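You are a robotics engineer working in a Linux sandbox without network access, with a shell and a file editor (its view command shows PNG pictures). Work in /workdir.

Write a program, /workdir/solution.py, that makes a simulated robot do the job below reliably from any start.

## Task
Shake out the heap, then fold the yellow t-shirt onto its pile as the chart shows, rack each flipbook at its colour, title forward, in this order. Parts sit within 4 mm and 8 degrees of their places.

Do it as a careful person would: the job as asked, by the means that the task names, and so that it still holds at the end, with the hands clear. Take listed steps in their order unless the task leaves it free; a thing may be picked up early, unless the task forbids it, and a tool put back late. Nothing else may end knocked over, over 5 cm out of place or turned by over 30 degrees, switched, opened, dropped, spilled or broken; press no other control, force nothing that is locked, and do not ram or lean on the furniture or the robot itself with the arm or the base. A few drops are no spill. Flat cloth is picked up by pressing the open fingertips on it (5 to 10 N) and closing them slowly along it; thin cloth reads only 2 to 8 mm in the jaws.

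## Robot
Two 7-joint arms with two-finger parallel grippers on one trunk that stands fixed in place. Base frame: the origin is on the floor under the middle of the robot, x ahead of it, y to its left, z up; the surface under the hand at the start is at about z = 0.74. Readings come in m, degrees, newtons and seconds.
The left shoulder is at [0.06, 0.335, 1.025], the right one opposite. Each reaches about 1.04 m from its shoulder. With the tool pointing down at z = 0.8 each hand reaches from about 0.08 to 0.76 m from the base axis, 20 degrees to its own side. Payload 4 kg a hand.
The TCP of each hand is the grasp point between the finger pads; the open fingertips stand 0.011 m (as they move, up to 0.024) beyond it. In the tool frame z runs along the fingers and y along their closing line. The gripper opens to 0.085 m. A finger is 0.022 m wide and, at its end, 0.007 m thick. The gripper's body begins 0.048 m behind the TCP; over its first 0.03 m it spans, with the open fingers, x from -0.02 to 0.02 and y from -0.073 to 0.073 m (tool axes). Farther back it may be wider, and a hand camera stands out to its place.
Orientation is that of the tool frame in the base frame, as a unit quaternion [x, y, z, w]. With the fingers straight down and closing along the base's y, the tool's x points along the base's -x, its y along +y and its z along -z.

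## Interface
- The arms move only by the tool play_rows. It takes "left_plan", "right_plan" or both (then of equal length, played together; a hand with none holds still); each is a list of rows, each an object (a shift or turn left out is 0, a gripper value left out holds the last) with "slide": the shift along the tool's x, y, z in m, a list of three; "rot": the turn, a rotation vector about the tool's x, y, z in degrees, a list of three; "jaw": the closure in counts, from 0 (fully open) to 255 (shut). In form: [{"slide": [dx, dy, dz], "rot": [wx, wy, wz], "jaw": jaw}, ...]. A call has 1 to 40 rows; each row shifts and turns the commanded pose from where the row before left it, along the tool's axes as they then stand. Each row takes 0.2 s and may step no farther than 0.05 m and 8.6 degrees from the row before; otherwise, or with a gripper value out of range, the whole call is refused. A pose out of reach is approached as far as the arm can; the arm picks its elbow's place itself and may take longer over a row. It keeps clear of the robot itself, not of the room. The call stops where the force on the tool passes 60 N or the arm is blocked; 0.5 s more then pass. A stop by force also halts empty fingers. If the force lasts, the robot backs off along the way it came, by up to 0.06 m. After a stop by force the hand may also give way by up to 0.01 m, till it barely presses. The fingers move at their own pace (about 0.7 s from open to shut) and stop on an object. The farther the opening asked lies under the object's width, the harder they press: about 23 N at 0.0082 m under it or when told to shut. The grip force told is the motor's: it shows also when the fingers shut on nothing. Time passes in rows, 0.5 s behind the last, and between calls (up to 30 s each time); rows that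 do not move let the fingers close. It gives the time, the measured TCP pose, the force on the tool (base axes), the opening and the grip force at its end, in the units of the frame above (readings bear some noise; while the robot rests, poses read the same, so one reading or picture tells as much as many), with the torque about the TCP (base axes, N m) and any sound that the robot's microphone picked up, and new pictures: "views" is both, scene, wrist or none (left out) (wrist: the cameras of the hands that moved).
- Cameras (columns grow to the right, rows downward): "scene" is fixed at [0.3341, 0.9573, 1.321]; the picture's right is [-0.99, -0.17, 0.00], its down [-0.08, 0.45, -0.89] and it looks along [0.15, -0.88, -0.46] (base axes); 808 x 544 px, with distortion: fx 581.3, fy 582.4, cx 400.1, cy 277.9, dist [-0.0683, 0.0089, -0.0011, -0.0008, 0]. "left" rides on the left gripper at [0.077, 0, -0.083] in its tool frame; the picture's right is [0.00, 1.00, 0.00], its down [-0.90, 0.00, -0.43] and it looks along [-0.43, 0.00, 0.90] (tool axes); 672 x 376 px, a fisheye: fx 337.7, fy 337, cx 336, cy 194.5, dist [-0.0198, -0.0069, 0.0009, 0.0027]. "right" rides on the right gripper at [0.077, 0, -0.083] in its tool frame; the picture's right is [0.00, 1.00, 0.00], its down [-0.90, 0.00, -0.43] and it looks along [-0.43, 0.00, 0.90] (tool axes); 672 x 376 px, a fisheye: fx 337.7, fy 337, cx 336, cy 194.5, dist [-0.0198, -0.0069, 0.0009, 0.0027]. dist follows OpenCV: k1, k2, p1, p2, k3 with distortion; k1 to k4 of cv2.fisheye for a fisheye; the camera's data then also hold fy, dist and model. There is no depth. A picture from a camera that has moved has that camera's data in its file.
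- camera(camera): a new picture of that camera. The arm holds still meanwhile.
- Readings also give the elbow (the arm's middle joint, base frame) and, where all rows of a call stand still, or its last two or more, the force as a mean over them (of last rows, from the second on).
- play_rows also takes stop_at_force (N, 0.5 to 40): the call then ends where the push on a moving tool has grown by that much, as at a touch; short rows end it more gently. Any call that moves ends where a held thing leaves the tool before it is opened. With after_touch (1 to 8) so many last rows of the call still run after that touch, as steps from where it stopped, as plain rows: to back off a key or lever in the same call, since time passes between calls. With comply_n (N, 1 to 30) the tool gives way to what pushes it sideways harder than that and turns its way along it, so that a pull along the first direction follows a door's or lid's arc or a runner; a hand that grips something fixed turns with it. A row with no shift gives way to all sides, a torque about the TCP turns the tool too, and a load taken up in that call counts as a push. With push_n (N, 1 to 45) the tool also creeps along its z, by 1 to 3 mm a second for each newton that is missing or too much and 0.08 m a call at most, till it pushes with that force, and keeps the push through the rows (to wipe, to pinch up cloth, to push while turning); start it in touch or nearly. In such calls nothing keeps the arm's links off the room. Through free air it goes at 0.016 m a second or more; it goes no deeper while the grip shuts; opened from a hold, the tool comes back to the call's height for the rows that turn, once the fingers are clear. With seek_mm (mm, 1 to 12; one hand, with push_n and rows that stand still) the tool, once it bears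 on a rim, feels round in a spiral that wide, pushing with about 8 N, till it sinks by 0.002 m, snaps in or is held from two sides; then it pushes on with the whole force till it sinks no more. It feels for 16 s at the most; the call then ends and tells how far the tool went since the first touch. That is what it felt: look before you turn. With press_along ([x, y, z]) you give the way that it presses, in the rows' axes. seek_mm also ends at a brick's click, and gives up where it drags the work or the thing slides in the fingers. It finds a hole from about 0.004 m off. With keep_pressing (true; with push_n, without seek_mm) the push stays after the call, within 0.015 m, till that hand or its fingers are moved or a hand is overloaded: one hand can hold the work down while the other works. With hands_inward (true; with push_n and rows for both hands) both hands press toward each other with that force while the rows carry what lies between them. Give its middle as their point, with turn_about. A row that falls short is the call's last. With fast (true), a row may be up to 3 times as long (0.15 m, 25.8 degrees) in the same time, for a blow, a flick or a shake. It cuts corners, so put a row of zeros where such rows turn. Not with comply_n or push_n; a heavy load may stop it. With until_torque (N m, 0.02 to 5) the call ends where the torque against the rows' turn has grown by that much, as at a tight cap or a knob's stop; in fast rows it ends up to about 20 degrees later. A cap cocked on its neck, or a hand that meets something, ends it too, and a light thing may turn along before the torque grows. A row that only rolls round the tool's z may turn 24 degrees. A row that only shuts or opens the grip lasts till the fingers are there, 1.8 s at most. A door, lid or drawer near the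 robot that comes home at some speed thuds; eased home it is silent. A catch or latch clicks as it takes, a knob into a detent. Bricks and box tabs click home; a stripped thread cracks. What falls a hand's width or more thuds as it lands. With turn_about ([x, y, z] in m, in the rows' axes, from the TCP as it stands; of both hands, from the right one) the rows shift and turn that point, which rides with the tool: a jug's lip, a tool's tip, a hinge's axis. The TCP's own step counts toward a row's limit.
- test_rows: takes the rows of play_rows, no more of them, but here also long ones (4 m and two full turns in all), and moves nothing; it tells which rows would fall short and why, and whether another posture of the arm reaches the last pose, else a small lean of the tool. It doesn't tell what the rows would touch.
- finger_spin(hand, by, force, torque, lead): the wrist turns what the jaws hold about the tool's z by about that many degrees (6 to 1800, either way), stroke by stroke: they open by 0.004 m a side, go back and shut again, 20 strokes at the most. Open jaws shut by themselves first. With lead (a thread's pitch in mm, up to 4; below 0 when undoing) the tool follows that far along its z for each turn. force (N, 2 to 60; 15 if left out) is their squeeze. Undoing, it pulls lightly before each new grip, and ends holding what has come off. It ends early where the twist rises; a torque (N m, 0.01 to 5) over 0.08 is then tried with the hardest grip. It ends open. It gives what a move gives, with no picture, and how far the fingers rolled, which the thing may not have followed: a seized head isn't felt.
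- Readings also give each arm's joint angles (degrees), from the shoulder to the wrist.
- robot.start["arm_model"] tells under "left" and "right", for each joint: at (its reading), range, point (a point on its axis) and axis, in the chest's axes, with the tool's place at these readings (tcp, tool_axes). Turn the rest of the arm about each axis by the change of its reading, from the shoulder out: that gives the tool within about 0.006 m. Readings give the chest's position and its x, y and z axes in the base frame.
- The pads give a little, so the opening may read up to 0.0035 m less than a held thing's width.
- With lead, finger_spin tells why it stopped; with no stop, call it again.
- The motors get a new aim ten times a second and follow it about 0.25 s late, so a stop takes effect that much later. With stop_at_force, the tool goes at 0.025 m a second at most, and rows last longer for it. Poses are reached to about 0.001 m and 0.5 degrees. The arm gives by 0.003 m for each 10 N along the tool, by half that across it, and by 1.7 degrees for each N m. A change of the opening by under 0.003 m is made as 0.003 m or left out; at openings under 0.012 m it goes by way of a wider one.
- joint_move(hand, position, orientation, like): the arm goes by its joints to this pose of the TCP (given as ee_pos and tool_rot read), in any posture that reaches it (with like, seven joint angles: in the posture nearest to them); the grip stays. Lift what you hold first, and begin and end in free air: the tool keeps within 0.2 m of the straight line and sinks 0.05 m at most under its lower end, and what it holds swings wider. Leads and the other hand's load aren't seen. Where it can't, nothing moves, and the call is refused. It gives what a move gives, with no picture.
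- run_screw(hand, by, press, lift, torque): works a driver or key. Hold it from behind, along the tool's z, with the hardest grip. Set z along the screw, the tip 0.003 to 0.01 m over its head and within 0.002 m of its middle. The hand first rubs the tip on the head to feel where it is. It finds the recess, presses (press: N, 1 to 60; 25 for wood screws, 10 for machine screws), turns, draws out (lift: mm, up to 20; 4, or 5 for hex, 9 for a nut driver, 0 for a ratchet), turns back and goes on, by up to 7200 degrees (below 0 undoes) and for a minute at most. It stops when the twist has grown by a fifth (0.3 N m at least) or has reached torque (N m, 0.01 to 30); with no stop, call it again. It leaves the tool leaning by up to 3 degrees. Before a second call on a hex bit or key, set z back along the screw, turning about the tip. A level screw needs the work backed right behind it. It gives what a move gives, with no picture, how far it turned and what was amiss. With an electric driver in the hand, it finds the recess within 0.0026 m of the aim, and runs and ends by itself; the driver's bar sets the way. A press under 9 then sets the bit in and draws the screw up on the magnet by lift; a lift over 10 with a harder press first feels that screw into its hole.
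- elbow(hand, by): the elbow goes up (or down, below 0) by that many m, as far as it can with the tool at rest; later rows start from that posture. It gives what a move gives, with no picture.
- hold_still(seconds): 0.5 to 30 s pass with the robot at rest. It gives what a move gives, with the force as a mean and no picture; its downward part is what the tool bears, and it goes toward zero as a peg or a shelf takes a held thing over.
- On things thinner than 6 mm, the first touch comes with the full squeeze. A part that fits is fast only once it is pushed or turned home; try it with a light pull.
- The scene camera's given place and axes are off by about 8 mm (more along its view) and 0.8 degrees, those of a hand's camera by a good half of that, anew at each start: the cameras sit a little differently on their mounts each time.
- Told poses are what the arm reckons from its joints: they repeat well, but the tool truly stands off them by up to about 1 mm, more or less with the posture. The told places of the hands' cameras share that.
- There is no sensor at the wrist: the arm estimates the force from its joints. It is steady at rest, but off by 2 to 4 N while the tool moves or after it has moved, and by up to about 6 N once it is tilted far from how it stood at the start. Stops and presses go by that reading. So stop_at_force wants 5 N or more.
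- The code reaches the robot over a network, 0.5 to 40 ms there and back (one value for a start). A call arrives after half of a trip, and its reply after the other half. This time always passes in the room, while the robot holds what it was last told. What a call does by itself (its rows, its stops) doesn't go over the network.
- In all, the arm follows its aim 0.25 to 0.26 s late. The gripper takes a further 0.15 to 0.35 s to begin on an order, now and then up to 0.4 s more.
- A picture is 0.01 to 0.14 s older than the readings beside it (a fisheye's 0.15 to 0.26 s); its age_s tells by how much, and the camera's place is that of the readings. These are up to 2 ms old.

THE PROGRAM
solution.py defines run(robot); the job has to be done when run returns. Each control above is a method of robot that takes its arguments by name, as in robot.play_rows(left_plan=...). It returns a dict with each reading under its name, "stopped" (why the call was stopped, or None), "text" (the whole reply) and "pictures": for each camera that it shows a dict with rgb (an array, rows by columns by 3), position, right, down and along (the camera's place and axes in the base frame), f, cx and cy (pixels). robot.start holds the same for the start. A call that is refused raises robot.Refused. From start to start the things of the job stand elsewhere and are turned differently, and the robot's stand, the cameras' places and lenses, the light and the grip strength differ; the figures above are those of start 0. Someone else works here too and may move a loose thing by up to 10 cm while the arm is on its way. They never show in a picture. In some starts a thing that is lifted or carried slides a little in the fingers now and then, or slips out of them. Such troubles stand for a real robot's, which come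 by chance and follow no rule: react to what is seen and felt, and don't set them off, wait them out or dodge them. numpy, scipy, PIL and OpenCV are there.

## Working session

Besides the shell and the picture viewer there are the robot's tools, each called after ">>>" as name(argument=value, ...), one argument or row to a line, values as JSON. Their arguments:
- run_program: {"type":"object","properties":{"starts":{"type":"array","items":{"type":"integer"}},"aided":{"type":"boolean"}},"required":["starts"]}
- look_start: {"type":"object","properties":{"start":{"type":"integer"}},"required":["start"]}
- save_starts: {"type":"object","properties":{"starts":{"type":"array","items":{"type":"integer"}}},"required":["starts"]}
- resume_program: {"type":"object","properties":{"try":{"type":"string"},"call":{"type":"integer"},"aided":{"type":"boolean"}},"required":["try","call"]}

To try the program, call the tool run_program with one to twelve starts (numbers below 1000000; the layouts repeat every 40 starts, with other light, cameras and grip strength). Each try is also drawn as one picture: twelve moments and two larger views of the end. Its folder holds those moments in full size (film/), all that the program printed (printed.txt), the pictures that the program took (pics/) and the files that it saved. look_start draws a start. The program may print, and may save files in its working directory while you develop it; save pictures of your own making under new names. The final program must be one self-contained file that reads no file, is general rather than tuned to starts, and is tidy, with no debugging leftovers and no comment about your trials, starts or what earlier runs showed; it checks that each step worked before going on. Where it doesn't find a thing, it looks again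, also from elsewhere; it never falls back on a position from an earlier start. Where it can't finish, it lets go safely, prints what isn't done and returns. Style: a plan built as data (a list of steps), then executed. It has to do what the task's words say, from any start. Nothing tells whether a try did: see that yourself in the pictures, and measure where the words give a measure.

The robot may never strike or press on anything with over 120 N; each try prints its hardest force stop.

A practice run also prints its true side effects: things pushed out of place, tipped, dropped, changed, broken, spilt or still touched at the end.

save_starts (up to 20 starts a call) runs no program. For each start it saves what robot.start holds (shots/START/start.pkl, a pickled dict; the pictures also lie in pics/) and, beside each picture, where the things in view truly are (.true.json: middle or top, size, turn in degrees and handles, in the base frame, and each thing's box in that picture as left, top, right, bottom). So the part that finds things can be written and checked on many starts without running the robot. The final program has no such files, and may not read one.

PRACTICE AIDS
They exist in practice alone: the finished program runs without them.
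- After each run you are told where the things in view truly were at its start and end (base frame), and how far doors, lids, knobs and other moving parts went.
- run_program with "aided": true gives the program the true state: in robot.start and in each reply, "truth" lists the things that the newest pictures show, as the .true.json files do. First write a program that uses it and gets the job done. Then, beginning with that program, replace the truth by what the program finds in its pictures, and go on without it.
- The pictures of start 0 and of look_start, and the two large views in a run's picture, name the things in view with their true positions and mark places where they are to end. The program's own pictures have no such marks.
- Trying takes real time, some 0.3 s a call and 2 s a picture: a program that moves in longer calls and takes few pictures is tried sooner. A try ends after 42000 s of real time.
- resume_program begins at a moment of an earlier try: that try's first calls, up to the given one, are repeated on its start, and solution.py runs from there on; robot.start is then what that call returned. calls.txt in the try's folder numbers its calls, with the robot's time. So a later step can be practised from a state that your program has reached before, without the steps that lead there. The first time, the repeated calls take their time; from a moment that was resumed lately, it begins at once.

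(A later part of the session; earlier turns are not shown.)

>>> run_program(
  starts=[200,203,206,207,209,61,103,170,171,172,173,174],
)

```text
start 200: the program ran to its end; ended at 245 s after 156 calls; force stops 0; side effects: none; picture: runs/034_start200/film.png
truly, at the start (base frame, m): yellow t-shirt middle [0.77, -0.256, 0.774], its own corners (two of the hem, then the upper outer ends) [[0.838, -0.246, 0.742], [0.783, -0.253, 0.741], [0.729, -0.167, 0.741], [0.841, -0.328, 0.745]], the middle of its top edge [0.679, -0.264, 0.742], 21% lying open; pocket flipbook middle [0.415, 0.363, 0.801], turned -90.0 degrees; pocket flipbook middle [0.47, 0.447, 0.801], turned -90.0 degrees; pocket flipbook middle [0.36, 0.363, 0.801], turned -90.0 degrees; pocket flipbook middle [0.47, 0.363, 0.801], turned -90.0 degrees; pocket flipbook middle [0.36, 0.447, 0.801], turned -90.0 degrees; pocket flipbook middle [0.415, 0.447, 0.801], turned -90.0 degrees; folded yellow t-shirt middle [0.511, -0.302, 0.78], turned -92.0 degrees; sales rack board middle [0.495, 0.405, 0.75], turned -90.0 degrees; folded yellow t-shirt middle [0.521, -0.301, 0.759], turned -94.0 degrees; sales rack middle [0.583, 0.405, 0.781], turned -90.0 degrees; shirt pile board middle [0.516, -0.298, 0.744], turned -93.0 degrees
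truly, at the end (base frame, m): yellow t-shirt middle [0.77, -0.256, 0.774], its own corners (two of the hem, then the upper outer ends) [[0.838, -0.246, 0.742], [0.783, -0.253, 0.741], [0.729, -0.167, 0.741], [0.841, -0.328, 0.745]], the middle of its top edge [0.679, -0.264, 0.742], 21% lying open; pocket flipbook middle [0.547, 0.444, 0.809], turned -90.0 degrees; pocket flipbook middle [0.547, 0.367, 0.809], turned -90.0 degrees; pocket flipbook middle [0.592, 0.443, 0.829], turned -90.0 degrees; pocket flipbook middle [0.591, 0.368, 0.829], turned -90.0 degrees; pocket flipbook middle [0.635, 0.444, 0.849], turned -89.0 degrees; pocket flipbook middle [0.635, 0.367, 0.849], turned -90.0 degrees; sales rack middle [0.583, 0.405, 0.781], turned -90.0 degrees; sales rack board middle [0.495, 0.405, 0.75], turned -90.0 degrees; folded yellow t-shirt middle [0.511, -0.302, 0.78], turned -92.0 degrees; folded yellow t-shirt middle [0.521, -0.301, 0.759], turned -94.0 degrees; shirt pile board middle [0.516, -0.298, 0.744], turned -93.0 degrees

start 203: the program ran to its end; ended at 357 s after 203 calls; force stops 0; side effects: none; picture: runs/034_start203/film.png
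truly, at the start (base frame, m): yellow t-shirt middle [0.831, -0.368, 0.774], its own corners (two of the hem, then the upper outer ends) [[0.9, -0.361, 0.742], [0.844, -0.366, 0.741], [0.794, -0.277, 0.741], [0.898, -0.443, 0.745]], the middle of its top edge [0.74, -0.371, 0.742], 21% lying open; pocket flipbook middle [0.415, 0.263, 0.801], turned -90.0 degrees; pocket flipbook middle [0.47, 0.347, 0.801], turned -90.0 degrees; pocket flipbook middle [0.36, 0.263, 0.801], turned -90.0 degrees; pocket flipbook middle [0.47, 0.263, 0.801], turned -90.0 degrees; pocket flipbook middle [0.36, 0.347, 0.801], turned -90.0 degrees; pocket flipbook middle [0.415, 0.347, 0.801], turned -90.0 degrees; sales rack board middle [0.495, 0.305, 0.75], turned -90.0 degrees; sales rack middle [0.583, 0.305, 0.781], turned -90.0 degrees
truly, at the end (base frame, m): yellow t-shirt middle [0.831, -0.368, 0.774], its own corners (two of the hem, then the upper outer ends) [[0.9, -0.361, 0.742], [0.844, -0.366, 0.741], [0.794, -0.277, 0.741], [0.898, -0.443, 0.745]], the middle of its top edge [0.74, -0.371, 0.742], 21% lying open; pocket flipbook middle [0.547, 0.343, 0.809], turned -90.0 degrees; pocket flipbook middle [0.547, 0.267, 0.809], turned -90.0 degrees; pocket flipbook middle [0.59, 0.343, 0.829], turned -90.0 degrees; pocket flipbook middle [0.59, 0.267, 0.829], turned -90.0 degrees; pocket flipbook middle [0.635, 0.343, 0.849], turned -90.0 degrees; pocket flipbook middle [0.635, 0.268, 0.849], turned -90.0 degrees; sales rack middle [0.583, 0.305, 0.781], turned -90.0 degrees; sales rack board middle [0.495, 0.305, 0.75], turned -90.0 degrees; folded yellow t-shirt middle [0.461, -0.468, 0.78], turned -87.0 degrees; folded yellow t-shirt middle [0.472, -0.462, 0.759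], turned -89.0 degrees; shirt pile board middle [0.466, -0.463, 0.744], turned -88.0 degrees

start 206: the program ran to its end; ended at 357 s after 212 calls; force stops 0; side effects: none; picture: runs/034_start206/film.png
truly, at the start (base frame, m): yellow t-shirt middle [0.756, -0.337, 0.774], its own corners (two of the hem, then the upper outer ends) [[0.825, -0.34, 0.742], [0.769, -0.337, 0.741], [0.733, -0.242, 0.741], [0.812, -0.422, 0.745]], the middle of its top edge [0.665, -0.327, 0.742], 21% lying open; pocket flipbook middle [0.365, 0.313, 0.801], turned -90.0 degrees; pocket flipbook middle [0.42, 0.397, 0.801], turned -90.0 degrees; pocket flipbook middle [0.31, 0.313, 0.801], turned -90.0 degrees; pocket flipbook middle [0.42, 0.313, 0.801], turned -90.0 degrees; pocket flipbook middle [0.31, 0.397, 0.801], turned -90.0 degrees; pocket flipbook middle [0.365, 0.397, 0.801], turned -90.0 degrees; sales rack middle [0.533, 0.355, 0.781], turned -90.0 degrees; sales rack board middle [0.445, 0.355, 0.75], turned -90.0 degrees; folded yellow t-shirt middle [0.438, -0.358, 0.78], turned -81.0 degrees; folded yellow t-shirt middle [0.449, -0.347, 0.759], turned -84.0 degrees
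truly, at the end (base frame, m): yellow t-shirt middle [0.756, -0.337, 0.774], its own corners (two of the hem, then the upper outer ends) [[0.825, -0.34, 0.742], [0.769, -0.337, 0.741], [0.733, -0.242, 0.741], [0.812, -0.422, 0.745]], the middle of its top edge [0.665, -0.327, 0.742], 21% lying open; pocket flipbook middle [0.498, 0.394, 0.809], turned -90.0 degrees; pocket flipbook middle [0.498, 0.317, 0.809], turned -90.0 degrees; pocket flipbook middle [0.541, 0.394, 0.829], turned -90.0 degrees; pocket flipbook middle [0.541, 0.317, 0.829], turned -89.0 degrees; pocket flipbook middle [0.585, 0.393, 0.849], turned -90.0 degrees; pocket flipbook middle [0.585, 0.317, 0.849], turned -90.0 degrees; sales rack middle [0.533, 0.355, 0.781], turned -90.0 degrees; sales rack board middle [0.445, 0.355, 0.75], turned -90.0 degrees; folded yellow t-shirt middle [0.438, -0.358, 0.78], turned -81.0 degrees; folded yellow t-shirt middle [0.449, -0.347, 0.759], turned -84.0 degrees; shirt pile board middle [0.442, -0.353, 0.744], turned -82.0 degrees

start 207: the program ran to its end; ended at 262 s after 172 calls; force stops 0; side effects: none; picture: runs/034_start207/film.png
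truly, at the start (base frame, m): yellow t-shirt middle [0.723, -0.424, 0.774], its own corners (two of the hem, then the upper outer ends) [[0.791, -0.438, 0.742], [0.736, -0.426, 0.741], [0.716, -0.326, 0.741], [0.763, -0.516, 0.745]], the middle of its top edge [0.635, -0.398, 0.742], 21% lying open; pocket flipbook middle [0.365, 0.213, 0.801], turned -90.0 degrees; pocket flipbook middle [0.42, 0.297, 0.801], turned -90.0 degrees; pocket flipbook middle [0.31, 0.213, 0.801], turned -90.0 degrees; pocket flipbook middle [0.42, 0.213, 0.801], turned -90.0 degrees; pocket flipbook middle [0.31, 0.297, 0.801], turned -90.0 degrees; pocket flipbook middle [0.365, 0.297, 0.801], turned -90.0 degrees; sales rack middle [0.533, 0.255, 0.781], turned -90.0 degrees; sales rack board middle [0.445, 0.255, 0.75], turned -90.0 degrees; folded yellow t-shirt middle [0.418, -0.429, 0.78], turned -85.0 degrees; folded yellow t-shirt middle [0.43, -0.422, 0.759], turned -88.0 degrees; shirt pile board middle [0.423, -0.424, 0.744], turned -87.0 degrees
truly, at the end (base frame, m): yellow t-shirt middle [0.723, -0.424, 0.774], its own corners (two of the hem, then the upper outer ends) [[0.791, -0.438, 0.742], [0.736, -0.426, 0.741], [0.716, -0.326, 0.741], [0.763, -0.516, 0.745]], the middle of its top edge [0.635, -0.398, 0.742], 21% lying open; pocket flipbook middle [0.497, 0.292, 0.809], turned -90.0 degrees; pocket flipbook middle [0.497, 0.217, 0.809], turned -90.0 degrees; pocket flipbook middle [0.541, 0.294, 0.829], turned -89.0 degrees; pocket flipbook middle [0.541, 0.217, 0.829], turned -90.0 degrees; pocket flipbook middle [0.584, 0.294, 0.849], turned -90.0 degrees; pocket flipbook middle [0.585, 0.217, 0.849], turned -90.0 degrees; sales rack middle [0.533, 0.255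, 0.781], turned -90.0 degrees; sales rack board middle [0.445, 0.255, 0.75], turned -90.0 degrees; folded yellow t-shirt middle [0.418, -0.429, 0.78], turned -85.0 degrees; folded yellow t-shirt middle [0.43, -0.422, 0.759], turned -88.0 degrees; shirt pile board middle [0.423, -0.424, 0.744], turned -87.0 degrees

start 209: the program ran to its end; ended at 251 s after 152 calls; force stops 0; side effects: none; picture: runs/034_start209/film.png
truly, at the start (base frame, m): yellow t-shirt middle [0.682, -0.485, 0.774], its own corners (two of the hem, then the upper outer ends) [[0.751, -0.494, 0.742], [0.695, -0.486, 0.741], [0.666, -0.389, 0.741], [0.731, -0.574, 0.745]], the middle of its top edge [0.592, -0.468, 0.742], 21% lying open; pocket flipbook middle [0.315, 0.163, 0.801], turned -90.0 degrees; pocket flipbook middle [0.37, 0.247, 0.801], turned -90.0 degrees; pocket flipbook middle [0.26, 0.163, 0.801], turned -90.0 degrees; pocket flipbook middle [0.37, 0.163, 0.801], turned -90.0 degrees; pocket flipbook middle [0.26, 0.247, 0.801], turned -90.0 degrees; pocket flipbook middle [0.315, 0.247, 0.801], turned -90.0 degrees; sales rack middle [0.483, 0.205, 0.781], turned -90.0 degrees; sales rack board middle [0.395, 0.205, 0.75], turned -90.0 degrees
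truly, at the end (base frame, m): yellow t-shirt middle [0.682, -0.485, 0.774], its own corners (two of the hem, then the upper outer ends) [[0.751, -0.494, 0.742], [0.695, -0.486, 0.741], [0.666, -0.389, 0.741], [0.731, -0.574, 0.745]], the middle of its top edge [0.592, -0.468, 0.742], 21% lying open; pocket flipbook middle [0.448, 0.243, 0.809], turned -90.0 degrees; pocket flipbook middle [0.448, 0.166, 0.809], turned -90.0 degrees; pocket flipbook middle [0.492, 0.243, 0.829], turned -90.0 degrees; pocket flipbook middle [0.492, 0.167, 0.829], turned -90.0 degrees; pocket flipbook middle [0.536, 0.243, 0.849], turned -90.0 degrees; pocket flipbook middle [0.536, 0.167, 0.849], turned -90.0 degrees; sales rack middle [0.484, 0.205, 0.781], turned -90.0 degrees; sales rack board middle [0.395, 0.205, 0.75], turned -90.0 degrees; folded yellow t-shirt middle [0.401, -0.551, 0.78], turned -94.0 degrees; folded yellow t-shirt middle [0.411, -0.552, 0.759], turned -96.0 degrees; shirt pile board middle [0.407, -0.547, 0.744], turned -95.0 degrees; folding chart middle [0.837, 0.034, 0.873], turned -84.0 degrees

start 61: the program ran to its end; ended at 257 s after 151 calls; force stops 0; side effects: none; picture: runs/034_start61/film.png
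truly, at the start (base frame, m): yellow t-shirt middle [0.714, -0.437, 0.774], its own corners (two of the hem, then the upper outer ends) [[0.78, -0.417, 0.742], [0.726, -0.432, 0.741], [0.659, -0.356, 0.741], [0.795, -0.498, 0.745]], the middle of its top edge [0.625, -0.459, 0.742], 21% lying open; pocket flipbook middle [0.315, 0.163, 0.801], turned -90.0 degrees; pocket flipbook middle [0.37, 0.247, 0.801], turned -90.0 degrees; pocket flipbook middle [0.26, 0.163, 0.801], turned -90.0 degrees; pocket flipbook middle [0.37, 0.163, 0.801], turned -90.0 degrees; pocket flipbook middle [0.26, 0.247, 0.801], turned -90.0 degrees; pocket flipbook middle [0.315, 0.247, 0.801], turned -90.0 degrees; sales rack middle [0.483, 0.205, 0.781], turned -90.0 degrees; sales rack board middle [0.395, 0.205, 0.75], turned -90.0 degrees; folded yellow t-shirt middle [0.37, -0.462, 0.78], turned -89.0 degrees; folded yellow t-shirt middle [0.38, -0.458, 0.759], turned -92.0 degrees; shirt pile board middle [0.375, -0.457, 0.744], turned -90.0 degrees; folding chart middle [0.87, -0.026, 0.873], turned -75.0 degrees
truly, at the end (base frame, m): yellow t-shirt middle [0.714, -0.437, 0.774], its own corners (two of the hem, then the upper outer ends) [[0.78, -0.417, 0.742], [0.726, -0.432, 0.741], [0.659, -0.356, 0.741], [0.795, -0.498, 0.745]], the middle of its top edge [0.625, -0.459, 0.742], 21% lying open; pocket flipbook middle [0.447, 0.244, 0.809], turned -89.0 degrees; pocket flipbook middle [0.448, 0.168, 0.809], turned -89.0 degrees; pocket flipbook middle [0.491, 0.243, 0.829], turned -89.0 degrees; pocket flipbook middle [0.491, 0.167, 0.829], turned -89.0 degrees; pocket flipbook middle [0.536, 0.244, 0.849], turned -90.0 degrees; pocket flipbook middle [0.535, 0.168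, 0.849], turned -90.0 degrees; sales rack middle [0.483, 0.205, 0.781], turned -90.0 degrees; sales rack board middle [0.395, 0.205, 0.75], turned -90.0 degrees; folded yellow t-shirt middle [0.37, -0.462, 0.78], turned -89.0 degrees; folded yellow t-shirt middle [0.38, -0.458, 0.759], turned -92.0 degrees; shirt pile board middle [0.375, -0.457, 0.744], turned -90.0 degrees

start 103: the program ran to its end; ended at 245 s after 156 calls; force stops 0; side effects: none; picture: runs/034_start103/film.png
truly, at the start (base frame, m): yellow t-shirt middle [0.84, -0.329, 0.774], its own corners (two of the hem, then the upper outer ends) [[0.905, -0.353, 0.742], [0.852, -0.333, 0.741], [0.846, -0.232, 0.741], [0.868, -0.427, 0.745]], the middle of its top edge [0.756, -0.293, 0.742], 21% lying open; pocket flipbook middle [0.415, 0.263, 0.801], turned -90.0 degrees; pocket flipbook middle [0.47, 0.347, 0.801], turned -90.0 degrees; pocket flipbook middle [0.36, 0.263, 0.801], turned -90.0 degrees; pocket flipbook middle [0.47, 0.263, 0.801], turned -90.0 degrees; pocket flipbook middle [0.36, 0.347, 0.801], turned -90.0 degrees; pocket flipbook middle [0.415, 0.347, 0.801], turned -90.0 degrees; sales rack board middle [0.495, 0.305, 0.75], turned -90.0 degrees; sales rack middle [0.583, 0.305, 0.781], turned -90.0 degrees; folded yellow t-shirt middle [0.508, -0.384, 0.78], turned -90.0 degrees; folded yellow t-shirt middle [0.518, -0.381, 0.759], turned -92.0 degrees; shirt pile board middle [0.514, -0.379, 0.744], turned -91.0 degrees
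truly, at the end (base frame, m): yellow t-shirt middle [0.84, -0.329, 0.774], its own corners (two of the hem, then the upper outer ends) [[0.905, -0.353, 0.742], [0.852, -0.333, 0.741], [0.846, -0.232, 0.741], [0.868, -0.427, 0.745]], the middle of its top edge [0.756, -0.293, 0.742], 21% lying open; pocket flipbook middle [0.547, 0.343, 0.809], turned -90.0 degrees; pocket flipbook middle [0.548, 0.268, 0.809], turned -90.0 degrees; pocket flipbook middle [0.592, 0.344, 0.829], turned -90.0 degrees; pocket flipbook middle [0.591, 0.268, 0.829], turned -90.0 degrees; pocket flipbook middle [0.635, 0.344, 0.849], turned -90.0 degrees; pocket flipbook middle [0.636, 0.268, 0.849], turned -90.0 degrees; sales rack middle [0.583, 0.305, 0.781], turned -90.0 degrees; sales rack board middle [0.495, 0.305, 0.75], turned -90.0 degrees; folded yellow t-shirt middle [0.508, -0.384, 0.78], turned -90.0 degrees; folded yellow t-shirt middle [0.518, -0.381, 0.759], turned -92.0 degrees; shirt pile board middle [0.514, -0.379, 0.744], turned -91.0 degrees

start 170: the program ran to its end; ended at 355 s after 209 calls; force stops 0; side effects: none; picture: runs/034_start170/film.png
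truly, at the start (base frame, m): yellow t-shirt middle [0.786, -0.367, 0.774], its own corners (two of the hem, then the upper outer ends) [[0.854, -0.354, 0.742], [0.799, -0.364, 0.741], [0.741, -0.28, 0.741], [0.86, -0.436, 0.745]], the middle of its top edge [0.696, -0.379, 0.742], 21% lying open; pocket flipbook middle [0.415, 0.263, 0.801], turned -90.0 degrees; pocket flipbook middle [0.47, 0.347, 0.801], turned -90.0 degrees; pocket flipbook middle [0.36, 0.263, 0.801], turned -90.0 degrees; pocket flipbook middle [0.47, 0.263, 0.801], turned -90.0 degrees; pocket flipbook middle [0.36, 0.347, 0.801], turned -90.0 degrees; pocket flipbook middle [0.415, 0.347, 0.801], turned -90.0 degrees; sales rack board middle [0.495, 0.305, 0.75], turned -90.0 degrees; sales rack middle [0.583, 0.305, 0.781], turned -90.0 degrees
truly, at the end (base frame, m): yellow t-shirt middle [0.786, -0.367, 0.774], its own corners (two of the hem, then the upper outer ends) [[0.854, -0.354, 0.742], [0.799, -0.364, 0.741], [0.741, -0.28, 0.741], [0.86, -0.436, 0.745]], the middle of its top edge [0.696, -0.379, 0.742], 21% lying open; pocket flipbook middle [0.548, 0.343, 0.809], turned -90.0 degrees; pocket flipbook middle [0.548, 0.267, 0.809], turned -90.0 degrees; pocket flipbook middle [0.591, 0.344, 0.829], turned -90.0 degrees; pocket flipbook middle [0.591, 0.267, 0.829], turned -90.0 degrees; pocket flipbook middle [0.636, 0.344, 0.849], turned -90.0 degrees; pocket flipbook middle [0.635, 0.268, 0.849], turned -89.0 degrees; sales rack middle [0.583, 0.305, 0.781], turned -90.0 degrees; sales rack board middle [0.495, 0.305, 0.75], turned -90.0 degrees; folded yellow t-shirt middle [0.498, -0.46, 0.78], turned -86.0 degrees; folded yellow t-shirt middle [0.51, -0.454, 0.759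], turned -88.0 degrees; shirt pile board middle [0.502, -0.455, 0.744], turned -87.0 degrees

start 171: the program ran to its end; ended at 243 s after 151 calls; force stops 0; side effects: none; picture: runs/034_start171/film.png
truly, at the start (base frame, m): yellow t-shirt middle [0.74, -0.44, 0.774], its own corners (two of the hem, then the upper outer ends) [[0.809, -0.436, 0.742], [0.753, -0.438, 0.741], [0.706, -0.348, 0.741], [0.804, -0.518, 0.745]], the middle of its top edge [0.648, -0.439, 0.742], 21% lying open; pocket flipbook middle [0.365, 0.213, 0.801], turned -90.0 degrees; pocket flipbook middle [0.42, 0.297, 0.801], turned -90.0 degrees; pocket flipbook middle [0.31, 0.213, 0.801], turned -90.0 degrees; pocket flipbook middle [0.42, 0.213, 0.801], turned -90.0 degrees; pocket flipbook middle [0.31, 0.297, 0.801], turned -90.0 degrees; pocket flipbook middle [0.365, 0.297, 0.801], turned -90.0 degrees; sales rack middle [0.533, 0.255, 0.781], turned -90.0 degrees; sales rack board middle [0.445, 0.255, 0.75], turned -90.0 degrees
truly, at the end (base frame, m): yellow t-shirt middle [0.74, -0.44, 0.774], its own corners (two of the hem, then the upper outer ends) [[0.809, -0.436, 0.742], [0.753, -0.438, 0.741], [0.706, -0.348, 0.741], [0.804, -0.518, 0.745]], the middle of its top edge [0.648, -0.439, 0.742], 21% lying open; pocket flipbook middle [0.498, 0.294, 0.809], turned -90.0 degrees; pocket flipbook middle [0.498, 0.217, 0.809], turned -90.0 degrees; pocket flipbook middle [0.542, 0.292, 0.829], turned -90.0 degrees; pocket flipbook middle [0.541, 0.217, 0.829], turned -91.0 degrees; pocket flipbook middle [0.586, 0.292, 0.849], turned -90.0 degrees; pocket flipbook middle [0.586, 0.216, 0.849], turned -90.0 degrees; sales rack middle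 [0.533, 0.255, 0.781], turned -90.0 degrees; sales rack board middle [0.445, 0.255, 0.75], turned -90.0 degrees; folded yellow t-shirt middle [0.412, -0.494, 0.78], turned -90.0 degrees; folded yellow t-shirt middle [0.422, -0.491, 0.759], turned -93.0 degrees; shirt pile board middle [0.417, -0.49, 0.744], turned -91.0 degrees

start 172: the program ran to its end; ended at 264 s after 171 calls; force stops 0; side effects: none; picture: runs/034_start172/film.png
truly, at the start (base frame, m): yellow t-shirt middle [0.775, -0.267, 0.774], its own corners (two of the hem, then the upper outer ends) [[0.844, -0.264, 0.742], [0.788, -0.265, 0.741], [0.743, -0.174, 0.741], [0.837, -0.346, 0.745]], the middle of its top edge [0.683, -0.265, 0.742], 21% lying open; pocket flipbook middle [0.365, 0.313, 0.801], turned -90.0 degrees; pocket flipbook middle [0.42, 0.397, 0.801], turned -90.0 degrees; pocket flipbook middle [0.31, 0.313, 0.801], turned -90.0 degrees; pocket flipbook middle [0.42, 0.313, 0.801], turned -90.0 degrees; pocket flipbook middle [0.31, 0.397, 0.801], turned -90.0 degrees; pocket flipbook middle [0.365, 0.397, 0.801], turned -90.0 degrees; sales rack middle [0.533, 0.355, 0.781], turned -90.0 degrees; sales rack board middle [0.445, 0.355, 0.75], turned -90.0 degrees; folded yellow t-shirt middle [0.412, -0.326, 0.78], turned -84.0 degrees; folded yellow t-shirt middle [0.423, -0.318, 0.759], turned -86.0 degrees; shirt pile board middle [0.416, -0.321, 0.744], turned -85.0 degrees
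truly, at the end (base frame, m): yellow t-shirt middle [0.775, -0.267, 0.774], its own corners (two of the hem, then the upper outer ends) [[0.844, -0.264, 0.742], [0.788, -0.265, 0.741], [0.743, -0.174, 0.741], [0.837, -0.346, 0.745]], the middle of its top edge [0.683, -0.265, 0.742], 21% lying open; pocket flipbook middle [0.496, 0.392, 0.809], turned -90.0 degrees; pocket flipbook middle [0.497, 0.317, 0.809], turned -90.0 degrees; pocket flipbook middle [0.541, 0.394, 0.829], turned -90.0 degrees; pocket flipbook middle [0.541, 0.316, 0.829], turned -90.0 degrees; pocket flipbook middle [0.584, 0.394, 0.849], turned -90.0 degrees; pocket flipbook middle [0.585, 0.318, 0.849], turned -90.0 degrees; sales rack middle [0.533, 0.355, 0.781], turned -90.0 degrees; sales rack board middle [0.445, 0.355, 0.75], turned -90.0 degrees; folded yellow t-shirt middle [0.412, -0.326, 0.78], turned -84.0 degrees; folded yellow t-shirt middle [0.423, -0.318, 0.759], turned -86.0 degrees; shirt pile board middle [0.416, -0.321, 0.744], turned -85.0 degrees

start 173: the program ran to its end; ended at 242 s after 151 calls; force stops 0; side effects: none; picture: runs/034_start173/film.png
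truly, at the start (base frame, m): yellow t-shirt middle [0.819, -0.384, 0.774], its own corners (two of the hem, then the upper outer ends) [[0.883, -0.408, 0.742], [0.831, -0.388, 0.741], [0.826, -0.286, 0.741], [0.845, -0.481, 0.745]], the middle of its top edge [0.735, -0.346, 0.742], 21% lying open; pocket flipbook middle [0.415, 0.263, 0.801], turned -90.0 degrees; pocket flipbook middle [0.47, 0.347, 0.801], turned -90.0 degrees; pocket flipbook middle [0.36, 0.263, 0.801], turned -90.0 degrees; pocket flipbook middle [0.47, 0.263, 0.801], turned -90.0 degrees; pocket flipbook middle [0.36, 0.347, 0.801], turned -90.0 degrees; pocket flipbook middle [0.415, 0.347, 0.801], turned -90.0 degrees; sales rack middle [0.583, 0.305, 0.781], turned -90.0 degrees; sales rack board middle [0.495, 0.305, 0.75], turned -90.0 degrees; folded yellow t-shirt middle [0.507, -0.447, 0.78], turned -92.0 degrees
truly, at the end (base frame, m): yellow t-shirt middle [0.819, -0.384, 0.774], its own corners (two of the hem, then the upper outer ends) [[0.883, -0.408, 0.742], [0.831, -0.388, 0.741], [0.826, -0.286, 0.741], [0.845, -0.481, 0.745]], the middle of its top edge [0.735, -0.346, 0.742], 21% lying open; pocket flipbook middle [0.548, 0.343, 0.809], turned -90.0 degrees; pocket flipbook middle [0.547, 0.267, 0.809], turned -90.0 degrees; pocket flipbook middle [0.592, 0.343, 0.829], turned -91.0 degrees; pocket flipbook middle [0.591, 0.266, 0.829], turned -91.0 degrees; pocket flipbook middle [0.636, 0.343, 0.849], turned -91.0 degrees; pocket flipbook middle [0.635, 0.266, 0.849], turned -90.0 degrees; sales rack middle [0.583, 0.305, 0.781], turned -90.0 degrees; sales rack board middle [0.495, 0.305, 0.75], turned -90.0 degrees; folded yellow t-shirt middle [0.507, -0.447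, 0.78], turned -92.0 degrees; folded yellow t-shirt middle [0.517, -0.446, 0.759], turned -94.0 degrees; shirt pile board middle [0.513, -0.442, 0.744], turned -93.0 degrees; folding chart middle [0.936, 0.135, 0.873], turned -96.0 degrees

start 174: the program ran to its end; ended at 242 s after 152 calls; force stops 0; side effects: none; picture: runs/034_start174/film.png
truly, at the start (base frame, m): yellow t-shirt middle [0.88, -0.28, 0.774], its own corners (two of the hem, then the upper outer ends) [[0.948, -0.266, 0.742], [0.893, -0.276, 0.741], [0.834, -0.193, 0.741], [0.955, -0.348, 0.745]], the middle of its top edge [0.79, -0.292, 0.742], 21% lying open; pocket flipbook middle [0.465, 0.313, 0.801], turned -90.0 degrees; pocket flipbook middle [0.52, 0.397, 0.801], turned -90.0 degrees; pocket flipbook middle [0.41, 0.313, 0.801], turned -90.0 degrees; pocket flipbook middle [0.52, 0.313, 0.801], turned -90.0 degrees; pocket flipbook middle [0.41, 0.397, 0.801], turned -90.0 degrees; pocket flipbook middle [0.465, 0.397, 0.801], turned -90.0 degrees; sales rack board middle [0.545, 0.355, 0.75], turned -90.0 degrees; sales rack middle [0.633, 0.355, 0.781], turned -90.0 degrees; folded yellow t-shirt middle [0.523, -0.345, 0.78], turned -92.0 degrees; folded yellow t-shirt middle [0.533, -0.344, 0.759], turned -94.0 degrees; shirt pile board middle [0.528, -0.341, 0.744], turned -93.0 degrees
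truly, at the end (base frame, m): yellow t-shirt middle [0.88, -0.28, 0.774], its own corners (two of the hem, then the upper outer ends) [[0.948, -0.266, 0.742], [0.893, -0.276, 0.741], [0.834, -0.193, 0.741], [0.955, -0.348, 0.745]], the middle of its top edge [0.79, -0.292, 0.742], 21% lying open; pocket flipbook middle [0.598, 0.392, 0.809], turned -90.0 degrees; pocket flipbook middle [0.597, 0.316, 0.809], turned -90.0 degrees; pocket flipbook middle [0.642, 0.393, 0.829], turned -90.0 degrees; pocket flipbook middle [0.64, 0.316, 0.829], turned -90.0 degrees; pocket flipbook middle [0.684, 0.393, 0.849], turned -90.0 degrees; pocket flipbook middle [0.685, 0.316, 0.849], turned -90.0 degrees; sales rack middle [0.633, 0.355, 0.781], turned -90.0 degrees; sales rack board middle [0.545, 0.355, 0.75], turned -90.0 degrees; folded yellow t-shirt middle [0.523, -0.345, 0.78], turned -92.0 degrees; folded yellow t-shirt middle [0.533, -0.344, 0.759], turned -94.0 degrees; shirt pile board middle [0.528, -0.341, 0.744], turned -93.0 degrees; folding chart middle [0.992, 0.216, 0.873], turned -109.0 degrees
```

```bash
cd /workdir && for d in runs/034_start*; do echo "== $d: $(grep -c '^held' $d/log.txt) held, $(grep -c '^short' $d/log.txt) short; $(grep UNDONE $d/log.txt)"; grep -E '^(Trouble|stand|aside|What|The )' $d/log.txt | cut -c1-150; grep '^short' $d/log.txt | awk '$4>0.004{printf "(%s %s %.0f) ", $2,$3,1000*$4}'; grep '^held' $d/log.txt | sed 's/[][]/ /g' | awk '($3>0.097||$3<0.088||$2<-12||$2>-3){printf "[held %.0f %.0f] ", $2, 1000*$3}'; echo; done
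```

```text
== runs/034_start103: 7 held, 7 short; UNDONE []
(0 0 13) [held -8 99] 
== runs/034_start170: 10 held, 10 short; UNDONE []
Trouble at 'rack the book of pocket 6': stopped in row 9 (left hand): the held thing left the tool; the commanded pose is now the measured one
(0 0 13) (0 1.7 15) (0 -1.7 13) (2.5 0 16) 
== runs/034_start171: 6 held, 6 short; UNDONE []
[held -1 95] 
== runs/034_start172: 10 held, 10 short; UNDONE []
(0 0 14) (0 1.7 13) (0 -1.7 14) (2.5 0 15) [held -0 94] [held -2 91] 
== runs/034_start173: 6 held, 6 short; UNDONE []
[held -8 98] [held -8 120] 
== runs/034_start174: 6 held, 7 short; UNDONE []
(0 0 12) 
== runs/034_start200: 7 held, 7 short; UNDONE []
(0 0 13) 
== runs/034_start203: 6 held, 6 short; UNDONE []
Trouble at 'rack the book of pocket 5': stopped in row 9 (left hand): the held thing left the tool; the commanded pose is now the measured one
stand [0.4156 0.2296 0.7899] [-0.1834  0.7401 -0.647 ] [0.5689 0.0663 0.    ] -0.12450041348723964
[held -8 98] [held -20 93] 
== runs/034_start206: 10 held, 10 short; UNDONE []
Trouble at 'rack the book of pocket 1': the book is stuck
(0 0 15) (0 1.7 15) (0 0 14) (0 1.7 14) [held -1 93] [held -1 92] [held -1 92] [held -1 93] 
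== runs/034_start207: 10 held, 11 short; UNDONE []
(0 0 12) (0 0 12) (0 1.7 13) (0 -1.7 13) (2.5 0 15) [held -2 98] 
== runs/034_start209: 6 held, 7 short; UNDONE []
(0 0 12) [held 5 91] 
== runs/034_start61: 6 held, 6 short; UNDONE []
[held 6 92] 
```

```bash
cd /workdir && cat src/parts/64_spread.py src/parts/66_fold.py
```

```text
# ---------------------------------------------------------------- shaking out and spreading

PATIENCE = 1000.0       # seconds after which no new round of spreading begins
CUFF_GRIP = 0.205       # from the shirt's middle to the hands that hold it out by its cuffs


def loose_tip(job, shape):
    """Where to take hold: the far right tip of a shirt that is laid out, or the end of a heap's long axis."""
    heap = shape.long_axis(vec(-1.0, 1.0))
    ahead, left = heap.local(shape.outline).T
    if shape.area < 0.045 and np.ptp(ahead) < 0.3:
        return heap.point(shape.end_edge(heap, -0.011, 1, 0.005) - 0.013, -0.01)
    ahead, left = job.work.local(shape.outline).T
    beyond = np.maximum(ahead - 0.44, np.linalg.norm(shape.outline - SHOULDER["right"], axis=1) - 0.98)
    return shape.inset(shape.outline[(ahead - 2 * left - 10 * np.maximum(beyond, 0)).argmax()], 0.022)


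def off_board(job, point):
    """The point, moved to the left as far as the fingers need to clear the pile's board."""
    ahead, left = job.pile.local(point)
    return job.pile.point(ahead, max(left, BESIDE_PILE + 0.004)) if abs(ahead) < 0.17 and left > 0.09 else point


def glance(job, ahead):
    """The shape of the shirt that the right hand holds on the table, as the left hand sees it."""
    rig, work = job.rig, job.work
    job.last_seen = work.point(ahead, -0.05)
    rig.move({"left": sight("left", work.point(ahead - 0.02, 0.11, TABLE + 0.42), work.point(ahead, 0.05))},
             step=0.07, twist=14.0, fast=True)
    view = hide_furniture(job, rig.look("left"))
    shapes = yellow_shapes([view], Patch(work.moved(ahead, -0.03), 0.25, 0.33, TABLE + 0.004, 0.002))
    if not shapes:
        raise Trouble("the held shirt is not to be seen")
    return shapes[0]


def shake_and_drag(job, shape, point):
    """Shake the shirt by one point in the right hand and drag it out long across the table."""
    def aloft(ahead, left, height, lean):
        spot = job.work.point(ahead, left, TABLE + height)
        return within_reach("right", spot, facing(bearing("right", spot), lean), give=0.2)

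    grip = grip_toward("right", off_board(job, point), shape.centre - point, 15)
    lift = [within_reach("right", grip[0] + 0.25 * UP, grip[1], give=0.1), aloft(0.33, -0.05, 0.52, 50)]
    drag = [aloft(0.33, 0.16, 0.48, 45), aloft(0.37, -0.2, 0.09, 15), aloft(0.37, -0.3, 0.045, 15)]
    park(job, "left")
    pinch(job, {"right": grip})
    carry(job, {"right": lift})
    shake(job, 0.11, 2)
    carry(job, {"right": drag})


def shake_and_lay(job, half):
    """Shake the shirt between both hands, `half` to each side, and lay it down toward the robot."""
    rig = job.rig
    lift = {hand: [within_reach(hand, rig.tips(hand) + 0.11 * UP, rig.pose(hand)[1], give=0.04)] for hand in HANDS}
    hang = abreast(job, [(0.36, half, 0.4, 30)], toe=10)
    lay = abreast(job, [(0.42, half, 0.31, 30), (0.16, half - 0.02, 0.08, 15), (0.075, min(half, 0.18), 0.025, 10)], toe=10)
    carry(job, {hand: lift[hand] + hang[hand] for hand in HANDS})
    shake(job, 0.09, 2)
    carry(job, lay)


def shake_out(job, shape, point):
    """Keep one point in the right hand while the left takes tips, until the shirt has hung by both cuffs."""
    rig, work = job.rig, job.work
    shake_and_drag(job, shape, point)
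    shape = glance(job, 0.34)
    tip = shape.inset(shape.farthest(rig.tips("right")), 0.024)
    grip = grip_toward("left", tip, tip - SHOULDER["left"], 10)
    for lays in range(4):
        pinch(job, {"left": grip})
        half = np.linalg.norm(rig.tips("left") - rig.tips("right")) / 2
        shake_and_lay(job, min(half + 0.03, CUFF_GRIP) if lays else half + 0.004)
        held = rig.tips("left")
        release(job, jaw=140, hands=["left"])
        shape = glance(job, 0.24)
        miss, hem = fit_hem(shape, work.heading + np.arange(-14, 15, 2), 0.16)
        corners = [np.linalg.norm((shape.outline - hem.point(0, side * BODY_HALF))[:, :2], axis=1).min() for side in (1, -1)]
        far = shape.outline[work.local(shape.outline)[:, 0].argmax()]
        print("lay", lays, round(half, 3), "miss", round(miss, 4), np.round(corners, 3), work.local(far), work.local(shape.centre))
        if miss < 0.015 and max(corners) < 0.019:
            break
        if miss < 0.018:
            tip = shape.inset(shape.nearest(held), 0.008)
        elif work.local(far)[1] > work.local(shape.centre)[1]:
            tip = shape.inset(shape.farthest(rig.tips("right"), near=far), 0.024)
        else:
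            break
        grip = grip_toward("left", tip, shape.centre - tip)
    release(job, jaw=140)


def lay_by_hem(job, shape, hem):
    """Lift the shirt by its hem corners, shake it and lay it down away from the robot."""
    local, grips = hem.local(shape.outline), {}
    for hand, side in SIDE.items():
        ahead, left = local[(local[:, 0] + side * local[:, 1] - 9 * (local[:, 0] < -0.07)).argmax()]
        point = hem.point(ahead - 0.02, left - side * 0.02)
        heading = (hem.heading + bearing(hand, point)) / 2
        grips[hand] = point, facing(heading, lean_for(hand, [point], heading, 15))
    half = np.linalg.norm(grips["left"][0] - grips["right"][0]) / 2 + 0.003
    start = np.mean([job.work.local(point)[0] for point, _ in grips.values()])
    lift = abreast(job, [(start - 0.05, half, 0.12, 15), (0.17, half, 0.46, 15)])
    lay = abreast(job, [(0.0, half, 0.42, 5), (0.32, half, 0.07, 20), (0.415, half, 0.006, 20)])
    pinch(job, grips, clear=0.0015)
    carry(job, lift)
    shake(job, 0.06, 1)
    carry(job, lay)
    release(job)
    job.last_seen = job.work.point(0.2)


def spread_shirt(job):
    """Look, and take the next step toward a shirt that lies flat, face down, with its collar near."""
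    work, hem_lays = job.work, 0
    while job.rig.state["time"] < PATIENCE:
        shape = find_shirt(job)
        miss, hem = fit_hem(shape, work.heading + np.arange(-50, 51, 2), 0.09)
        print("hem miss", miss, hem.heading)
        flat = flat_frame(shape, hem) if miss < 0.013 else None
        if flat and shows_print(shape, flat):
            cuff = shape.outline[flat.local(shape.outline)[:, 1].argmax()]
            shake_out(job, shape, shape.inset(cuff, 0.018))
            hem_lays = 0
        elif flat and abs(flat.heading - work.heading) < 8 and abs(work.local(flat.point(SLEEVE_AT))[1]) < 0.022:
            job.shirt, job.spread = flat, shape
            return
        elif miss < 0.013 and hem_lays < 2:
            lay_by_hem(job, shape, hem)
            hem_lays += 1
        else:
            shake_out(job, shape, loose_tip(job, shape))
            hem_lays = 0
    raise Trouble("the shirt would not lie flat")
# ---------------------------------------------------------------- folding and stacking

SIDE_FOLD_AT = 0.086    # from the shirt's middle
FOLD_SLACK = 0.02       # the cloth that the bend of a side fold takes up
HEM_OVERLAP = 0.008
FOLD_ROLL = 0.018       # what the hem's fold takes from the length until it is patted flat


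def look_at_shirt(job, ahead, height=0.5, z=TABLE + 0.01):
    shape = observe(job, job.shirt.point(ahead), height=height, z=z)
    if shape is None:
        raise Trouble("the shirt is not where it was")
    job.last_seen, job.shirt = shape.centre, through_collar(shape, job.shirt)
    return shape


def side_moves(job, side, sleeve, corner):
    """Share a side between the hands: the far hand takes the hem's corner or, if that is too far, the sleeve."""
    near, far = HANDS[::side]

    def move(hand, points, inward, lean):
        heading = job.shirt.heading - SIDE[hand] * inward
        return *points, (heading, lean_for(hand, points, heading, lean))

    across = {hand: abs(bearing(hand, job.shirt.point(SLEEVE_AT)) - job.shirt.heading) for hand in HANDS}
    for inward in (20, 28, 36):
        reaching = move(far, corner, inward, 15)
        if reaching[2][1] <= 20 + inward:
            return {near: move(near, sleeve, max(20, 2 * across[near] - 90), 20), far: reaching}
    return {far: move(far, sleeve, across[far] + 6, 40), near: move(near, corner, 10, 25)}


def fold_over(job, side, moves, clear):
    """Pinch the shirt's side and carry it over in arcs; `moves` gives each hand's start, end and grip."""
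    grips, arcs = {}, {}
    for hand, (start, end, (heading, lean)) in moves.items():
        grips[hand] = start, facing(heading, lean)
        arcs[hand] = []
        for share in np.arange(1, 7) / 6:
            height = 0.37 * np.linalg.norm(end - start) * np.sin(np.pi * share) + 0.02 * share
            spot = (start + end) / 2 + (start - end) / 2 * np.cos(np.pi * share) + height * UP
            turned = heading + 1.5 * share * (job.shirt.heading - heading)
            upright = share * abs(heading - job.shirt.heading) / 170
            arcs[hand].append(within_reach(hand, spot, tilted(facing(turned), heading, lean * (1 - upright))))
    pinch(job, grips, clear=clear)
    carry(job, arcs)
    release(job, {hand: -side * 0.02 * job.shirt.axes[:, 1] for hand in moves}, jaw=185)


def fold_alone(job, side, start, end, lean, clear):
    """Carry one point of a side over, with the hand that reaches it best."""
    leans = {hand: lean_for(hand, [start, end], job.shirt.heading, lean) for hand in HANDS}
    hand = min(HANDS, key=lambda hand: leans[hand] - 15 * (SIDE[hand] == side))
    fold_over(job, side, {hand: (start, end, (job.shirt.heading, leans[hand]))}, clear)


def room_beside(job, side):
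    """How far from the shirt's middle a hand can pinch a sleeve, clear of the books or the pile's board."""
    spot = job.shirt.point(SLEEVE_AT)
    if side > 0:
        return -job.rack.local(spot)[1] - 0.07 - 0.082
    return job.pile.local(spot)[1] - BESIDE_PILE


def fold_side(job, side):
    """Fold one side in by its sleeve and its hem corner, both at once."""
    shape, shirt = look_at_shirt(job, 0.21), job.shirt
    start = min(job.spread.side_edge(shirt, SLEEVE_AT, side, 0.004) - 0.008, room_beside(job, side))
    sleeve = [shirt.point(SLEEVE_AT, side * across) for across in (start, 2 * (SIDE_FOLD_AT + FOLD_SLACK) - start)]
    hem_at = shape.end_edge(shirt, side * 0.125, 1) - 0.02
    tucked = shirt.point(hem_at - 0.014, -side * HEM_OVERLAP)
    corner = [shirt.point(hem_at, side * (shape.side_edge(shirt, hem_at, side) - 0.01)), tucked]
    print("side grips", [move[2] for move in side_moves(job, side, sleeve, corner).values()])
    fold_over(job, side, side_moves(job, side, sleeve, corner), 0.0015)
    for tucks in range(3):
        shape, shirt = look_at_shirt(job, 0.21), job.shirt
        along, across = (shirt.local(shape.outline) * (1, side)).T
        widest = (across * (along < 0.24)).argmax()
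        hem_edge = shape.side_edge(shirt, hem_at, side)
        print("edges", side, round(start, 3), np.round([shape.side_edge(shirt, at, side) for at in (0.07, 0.13, 0.22, 0.31, hem_at)], 3), round(across[widest], 3))
        if across[widest] > SIDE_FOLD_AT + 0.03:
            tuck = [shirt.point(along[widest], side * at) for at in (across[widest] - 0.008, 0.02)]
        elif hem_edge > SIDE_FOLD_AT + 0.005:
            tuck = [shirt.point(hem_at, side * min(2 * hem_edge - BODY_HALF + 0.008, hem_edge - 0.008)), tucked]
        else:
            return
        if tucks < 2:
            fold_alone(job, side, *tuck, 20, 0.0025)
    raise Trouble("the side would not stay folded in")


def fold_hem(job):
    """Take the hem where the side flaps lie on it and lay it down below the collar, turning it over."""
    shape, shirt = look_at_shirt(job, 0.21), job.shirt
    collar, hem = shape.end_edge(shirt, 0.0, -1, 0.07), shape.end_edge(shirt, 0.0, 1, 0.04)
    start = hem - 0.019
    end = collar + 2 * (FOLDED_LONG + 0.002) - (hem - collar) + 0.019
    left, right = (shape.side_edge(shirt, start - 0.005, side) for side in (1, -1))
    first = (left - right) / 2
    last = (shape.side_edge(shirt, 0.1, 1, 0.04) - shape.side_edge(shirt, 0.1, -1, 0.04)) / 2
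    offset, lean = max((left + right) / 2 - 0.016, 0.04), 40
    grips, arcs = {}, {}
    for hand, side in SIDE.items():
        point, heading = shirt.point(start, first + side * offset), shirt.heading - side * 45
        grips[hand] = point, facing(heading, lean_for(hand, [point], heading, lean))
        arcs[hand] = []
        for share in vec(25, 50, 75, 100, 125, 150, 165, 180) / 180:
            ahead = (start + end) / 2 + (start - end) / 2 * np.cos(np.pi * share)
            height = 0.4 * (start - end) * np.sin(np.pi * share) + 0.03 * share
            axes = tilted(facing(heading - side * 75 * share), heading - side * 40 * min(1, 1.5 * share), lean)
            spot = shirt.point(ahead, first + (last - first) * share + side * offset, TABLE + height)
            arcs[hand].append(within_reach(hand, spot, axes))
    pinch(job, grips, jaw=125, clear=0.003)
    carry(job, arcs)
    release(job, {hand: shirt.axes @ vec(-0.02, 0, 0) for hand in HANDS}, jaw=175)


def plumb_pose(hand, point, heading, lean):
    """The pose at a point that lets held cloth hang plumb: its closing line is level where the arm allows."""
    toward = wrap(bearing(hand, point) - heading)
    changes = grid(np.linspace(0, toward, 21), np.arange(0, 84 - lean, 2)) if abs(toward) < 70 else []
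    for by, more in sorted(changes, key=lambda change: np.hypot(change[0], 0.7 * change[1])):
        axes = facing(heading + by, lean + more)
        if stretch(hand, *tips_at(point, axes)) < ARM_SPAN + 0.012 * (lean + more > 70):
            return within_reach(hand, point, axes)
    return within_reach(hand, point, facing(heading, lean), give=0.02)


def stack_shirt(job):
    """Lift the folded shirt by the corners of its fold and lay it, turned over, on the pile."""
    park(job, "left")
    job.pile = measure_pile(job, job.pile) or job.pile
    shape = look_at_shirt(job, 0.12, 0.4, TABLE + 0.02)
    packet, length, width = box_of(shape, job.shirt.heading)
    print("packet", packet.origin, packet.heading, length, width, shape.area / length / width)
    if abs(length + FOLD_ROLL - FOLDED_LONG) > 0.028 or abs(width - 2 * FOLDED_HALF) > 0.03:
        raise Trouble("the folded shirt is not of the chart's size")
    points = {}
    for hand, side in SIDE.items():
        across = side * (shape.side_edge(packet, length / 2 - 0.035, side) - 0.026)
        points[hand] = packet.point(shape.end_edge(packet, across, 1) - 0.011, across)
    half = np.linalg.norm(points["left"] - points["right"]) / 2 + 0.001
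    fold = Frame((points["left"] + points["right"]) / 2, heading_of(points["left"] - points["right"]) - 90)
    splay = {"left": 28, "right": 24}

    def both(frame, ahead, z):
        poses = {}
        for hand, side in SIDE.items():
            point = frame.point(ahead, side * half, z)
            lean = np.interp(np.linalg.norm(point - SHOULDER[hand]), (0.98, 1.04), (splay[hand], 0))
            poses[hand] = plumb_pose(hand, point, frame.heading - side * 90, lean)
        return poses

    pile, reach = job.pile, length / 2
    centred = pile.moved(0.0, np.clip(0.006 - 1.2 * fold.local(job.shirt.origin)[1], -0.018, 0.018))
    cruise = PILE_TOP + length + 0.02
    lift = [both(fold, -0.03, TABLE + 0.08), both(fold, -0.1, TABLE + 0.17), both(fold, -0.13, cruise)]
    lay = [both(centred, reach + 0.025, cruise), both(centred, reach + 0.025, cruise),
           both(centred, reach + 0.025, PILE_TOP + length - 0.012),
           both(centred, reach - 0.025, PILE_TOP + length - 0.067),
           both(pile, 0.068 - reach, PILE_TOP + 0.045), both(pile, 0.02 - reach, PILE_TOP + 0.014)]
    grips = {}
    for hand, side in SIDE.items():
        heading = packet.heading - side * 90
        grips[hand] = points[hand], facing(heading, lean_for(hand, [points[hand]], heading, splay[hand]))
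    pinch(job, grips, jaw=140, clear=0.004)
    carry(job, {hand: [station[hand] for station in lift + lay[:2]] for hand in HANDS})
    job.rig.follow({hand: [station[hand] for station in lay[2:]] for hand in HANDS}, step=0.035)
    check_hold(job)
    release(job, {hand: pile.axes @ vec(-0.012, SIDE[hand] * 0.005, 0) for hand in HANDS}, jaw=160)


def pat_shirt(job, jaw, above):
    """Pat the stacked shirt flat with the fingertips, down to `above` the pile."""
    spots = [job.pile.point(ahead, 0.0, PILE_TOP + above) for ahead in (0.04, 0.01, -0.02, -0.05, -0.08)]
    axes = facing(job.pile.heading, lean_for("right", spots, job.pile.heading))
    park(job, "left")
    job.rig.travel("right", *within_reach("right", spots[0] + 0.13 * UP, axes))
    way = [(*tips_at(spot, axes, clear), jaw) for spot in spots for clear in (0.04, 0.0, 0.0, 0.04)]
    job.rig.follow({"right": way + [(*within_reach("right", spots[-1] + 0.13 * UP, axes), OPEN)]})


def check_stack(job):
    park(job, "left")
    shape = look_at_pile(job, job.pile, PILE_TOP + 0.012)
    if shape is None:
        raise Trouble("the pile is not to be seen")
    local = job.pile.local(shape.outline)
    print("stacked", local.min(0), local.max(0))
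    if (np.abs(local).max(0) - (FOLDED_LONG / 2, FOLDED_HALF)).max() > 0.025:
        raise Trouble("the shirt hangs over its pile")
```

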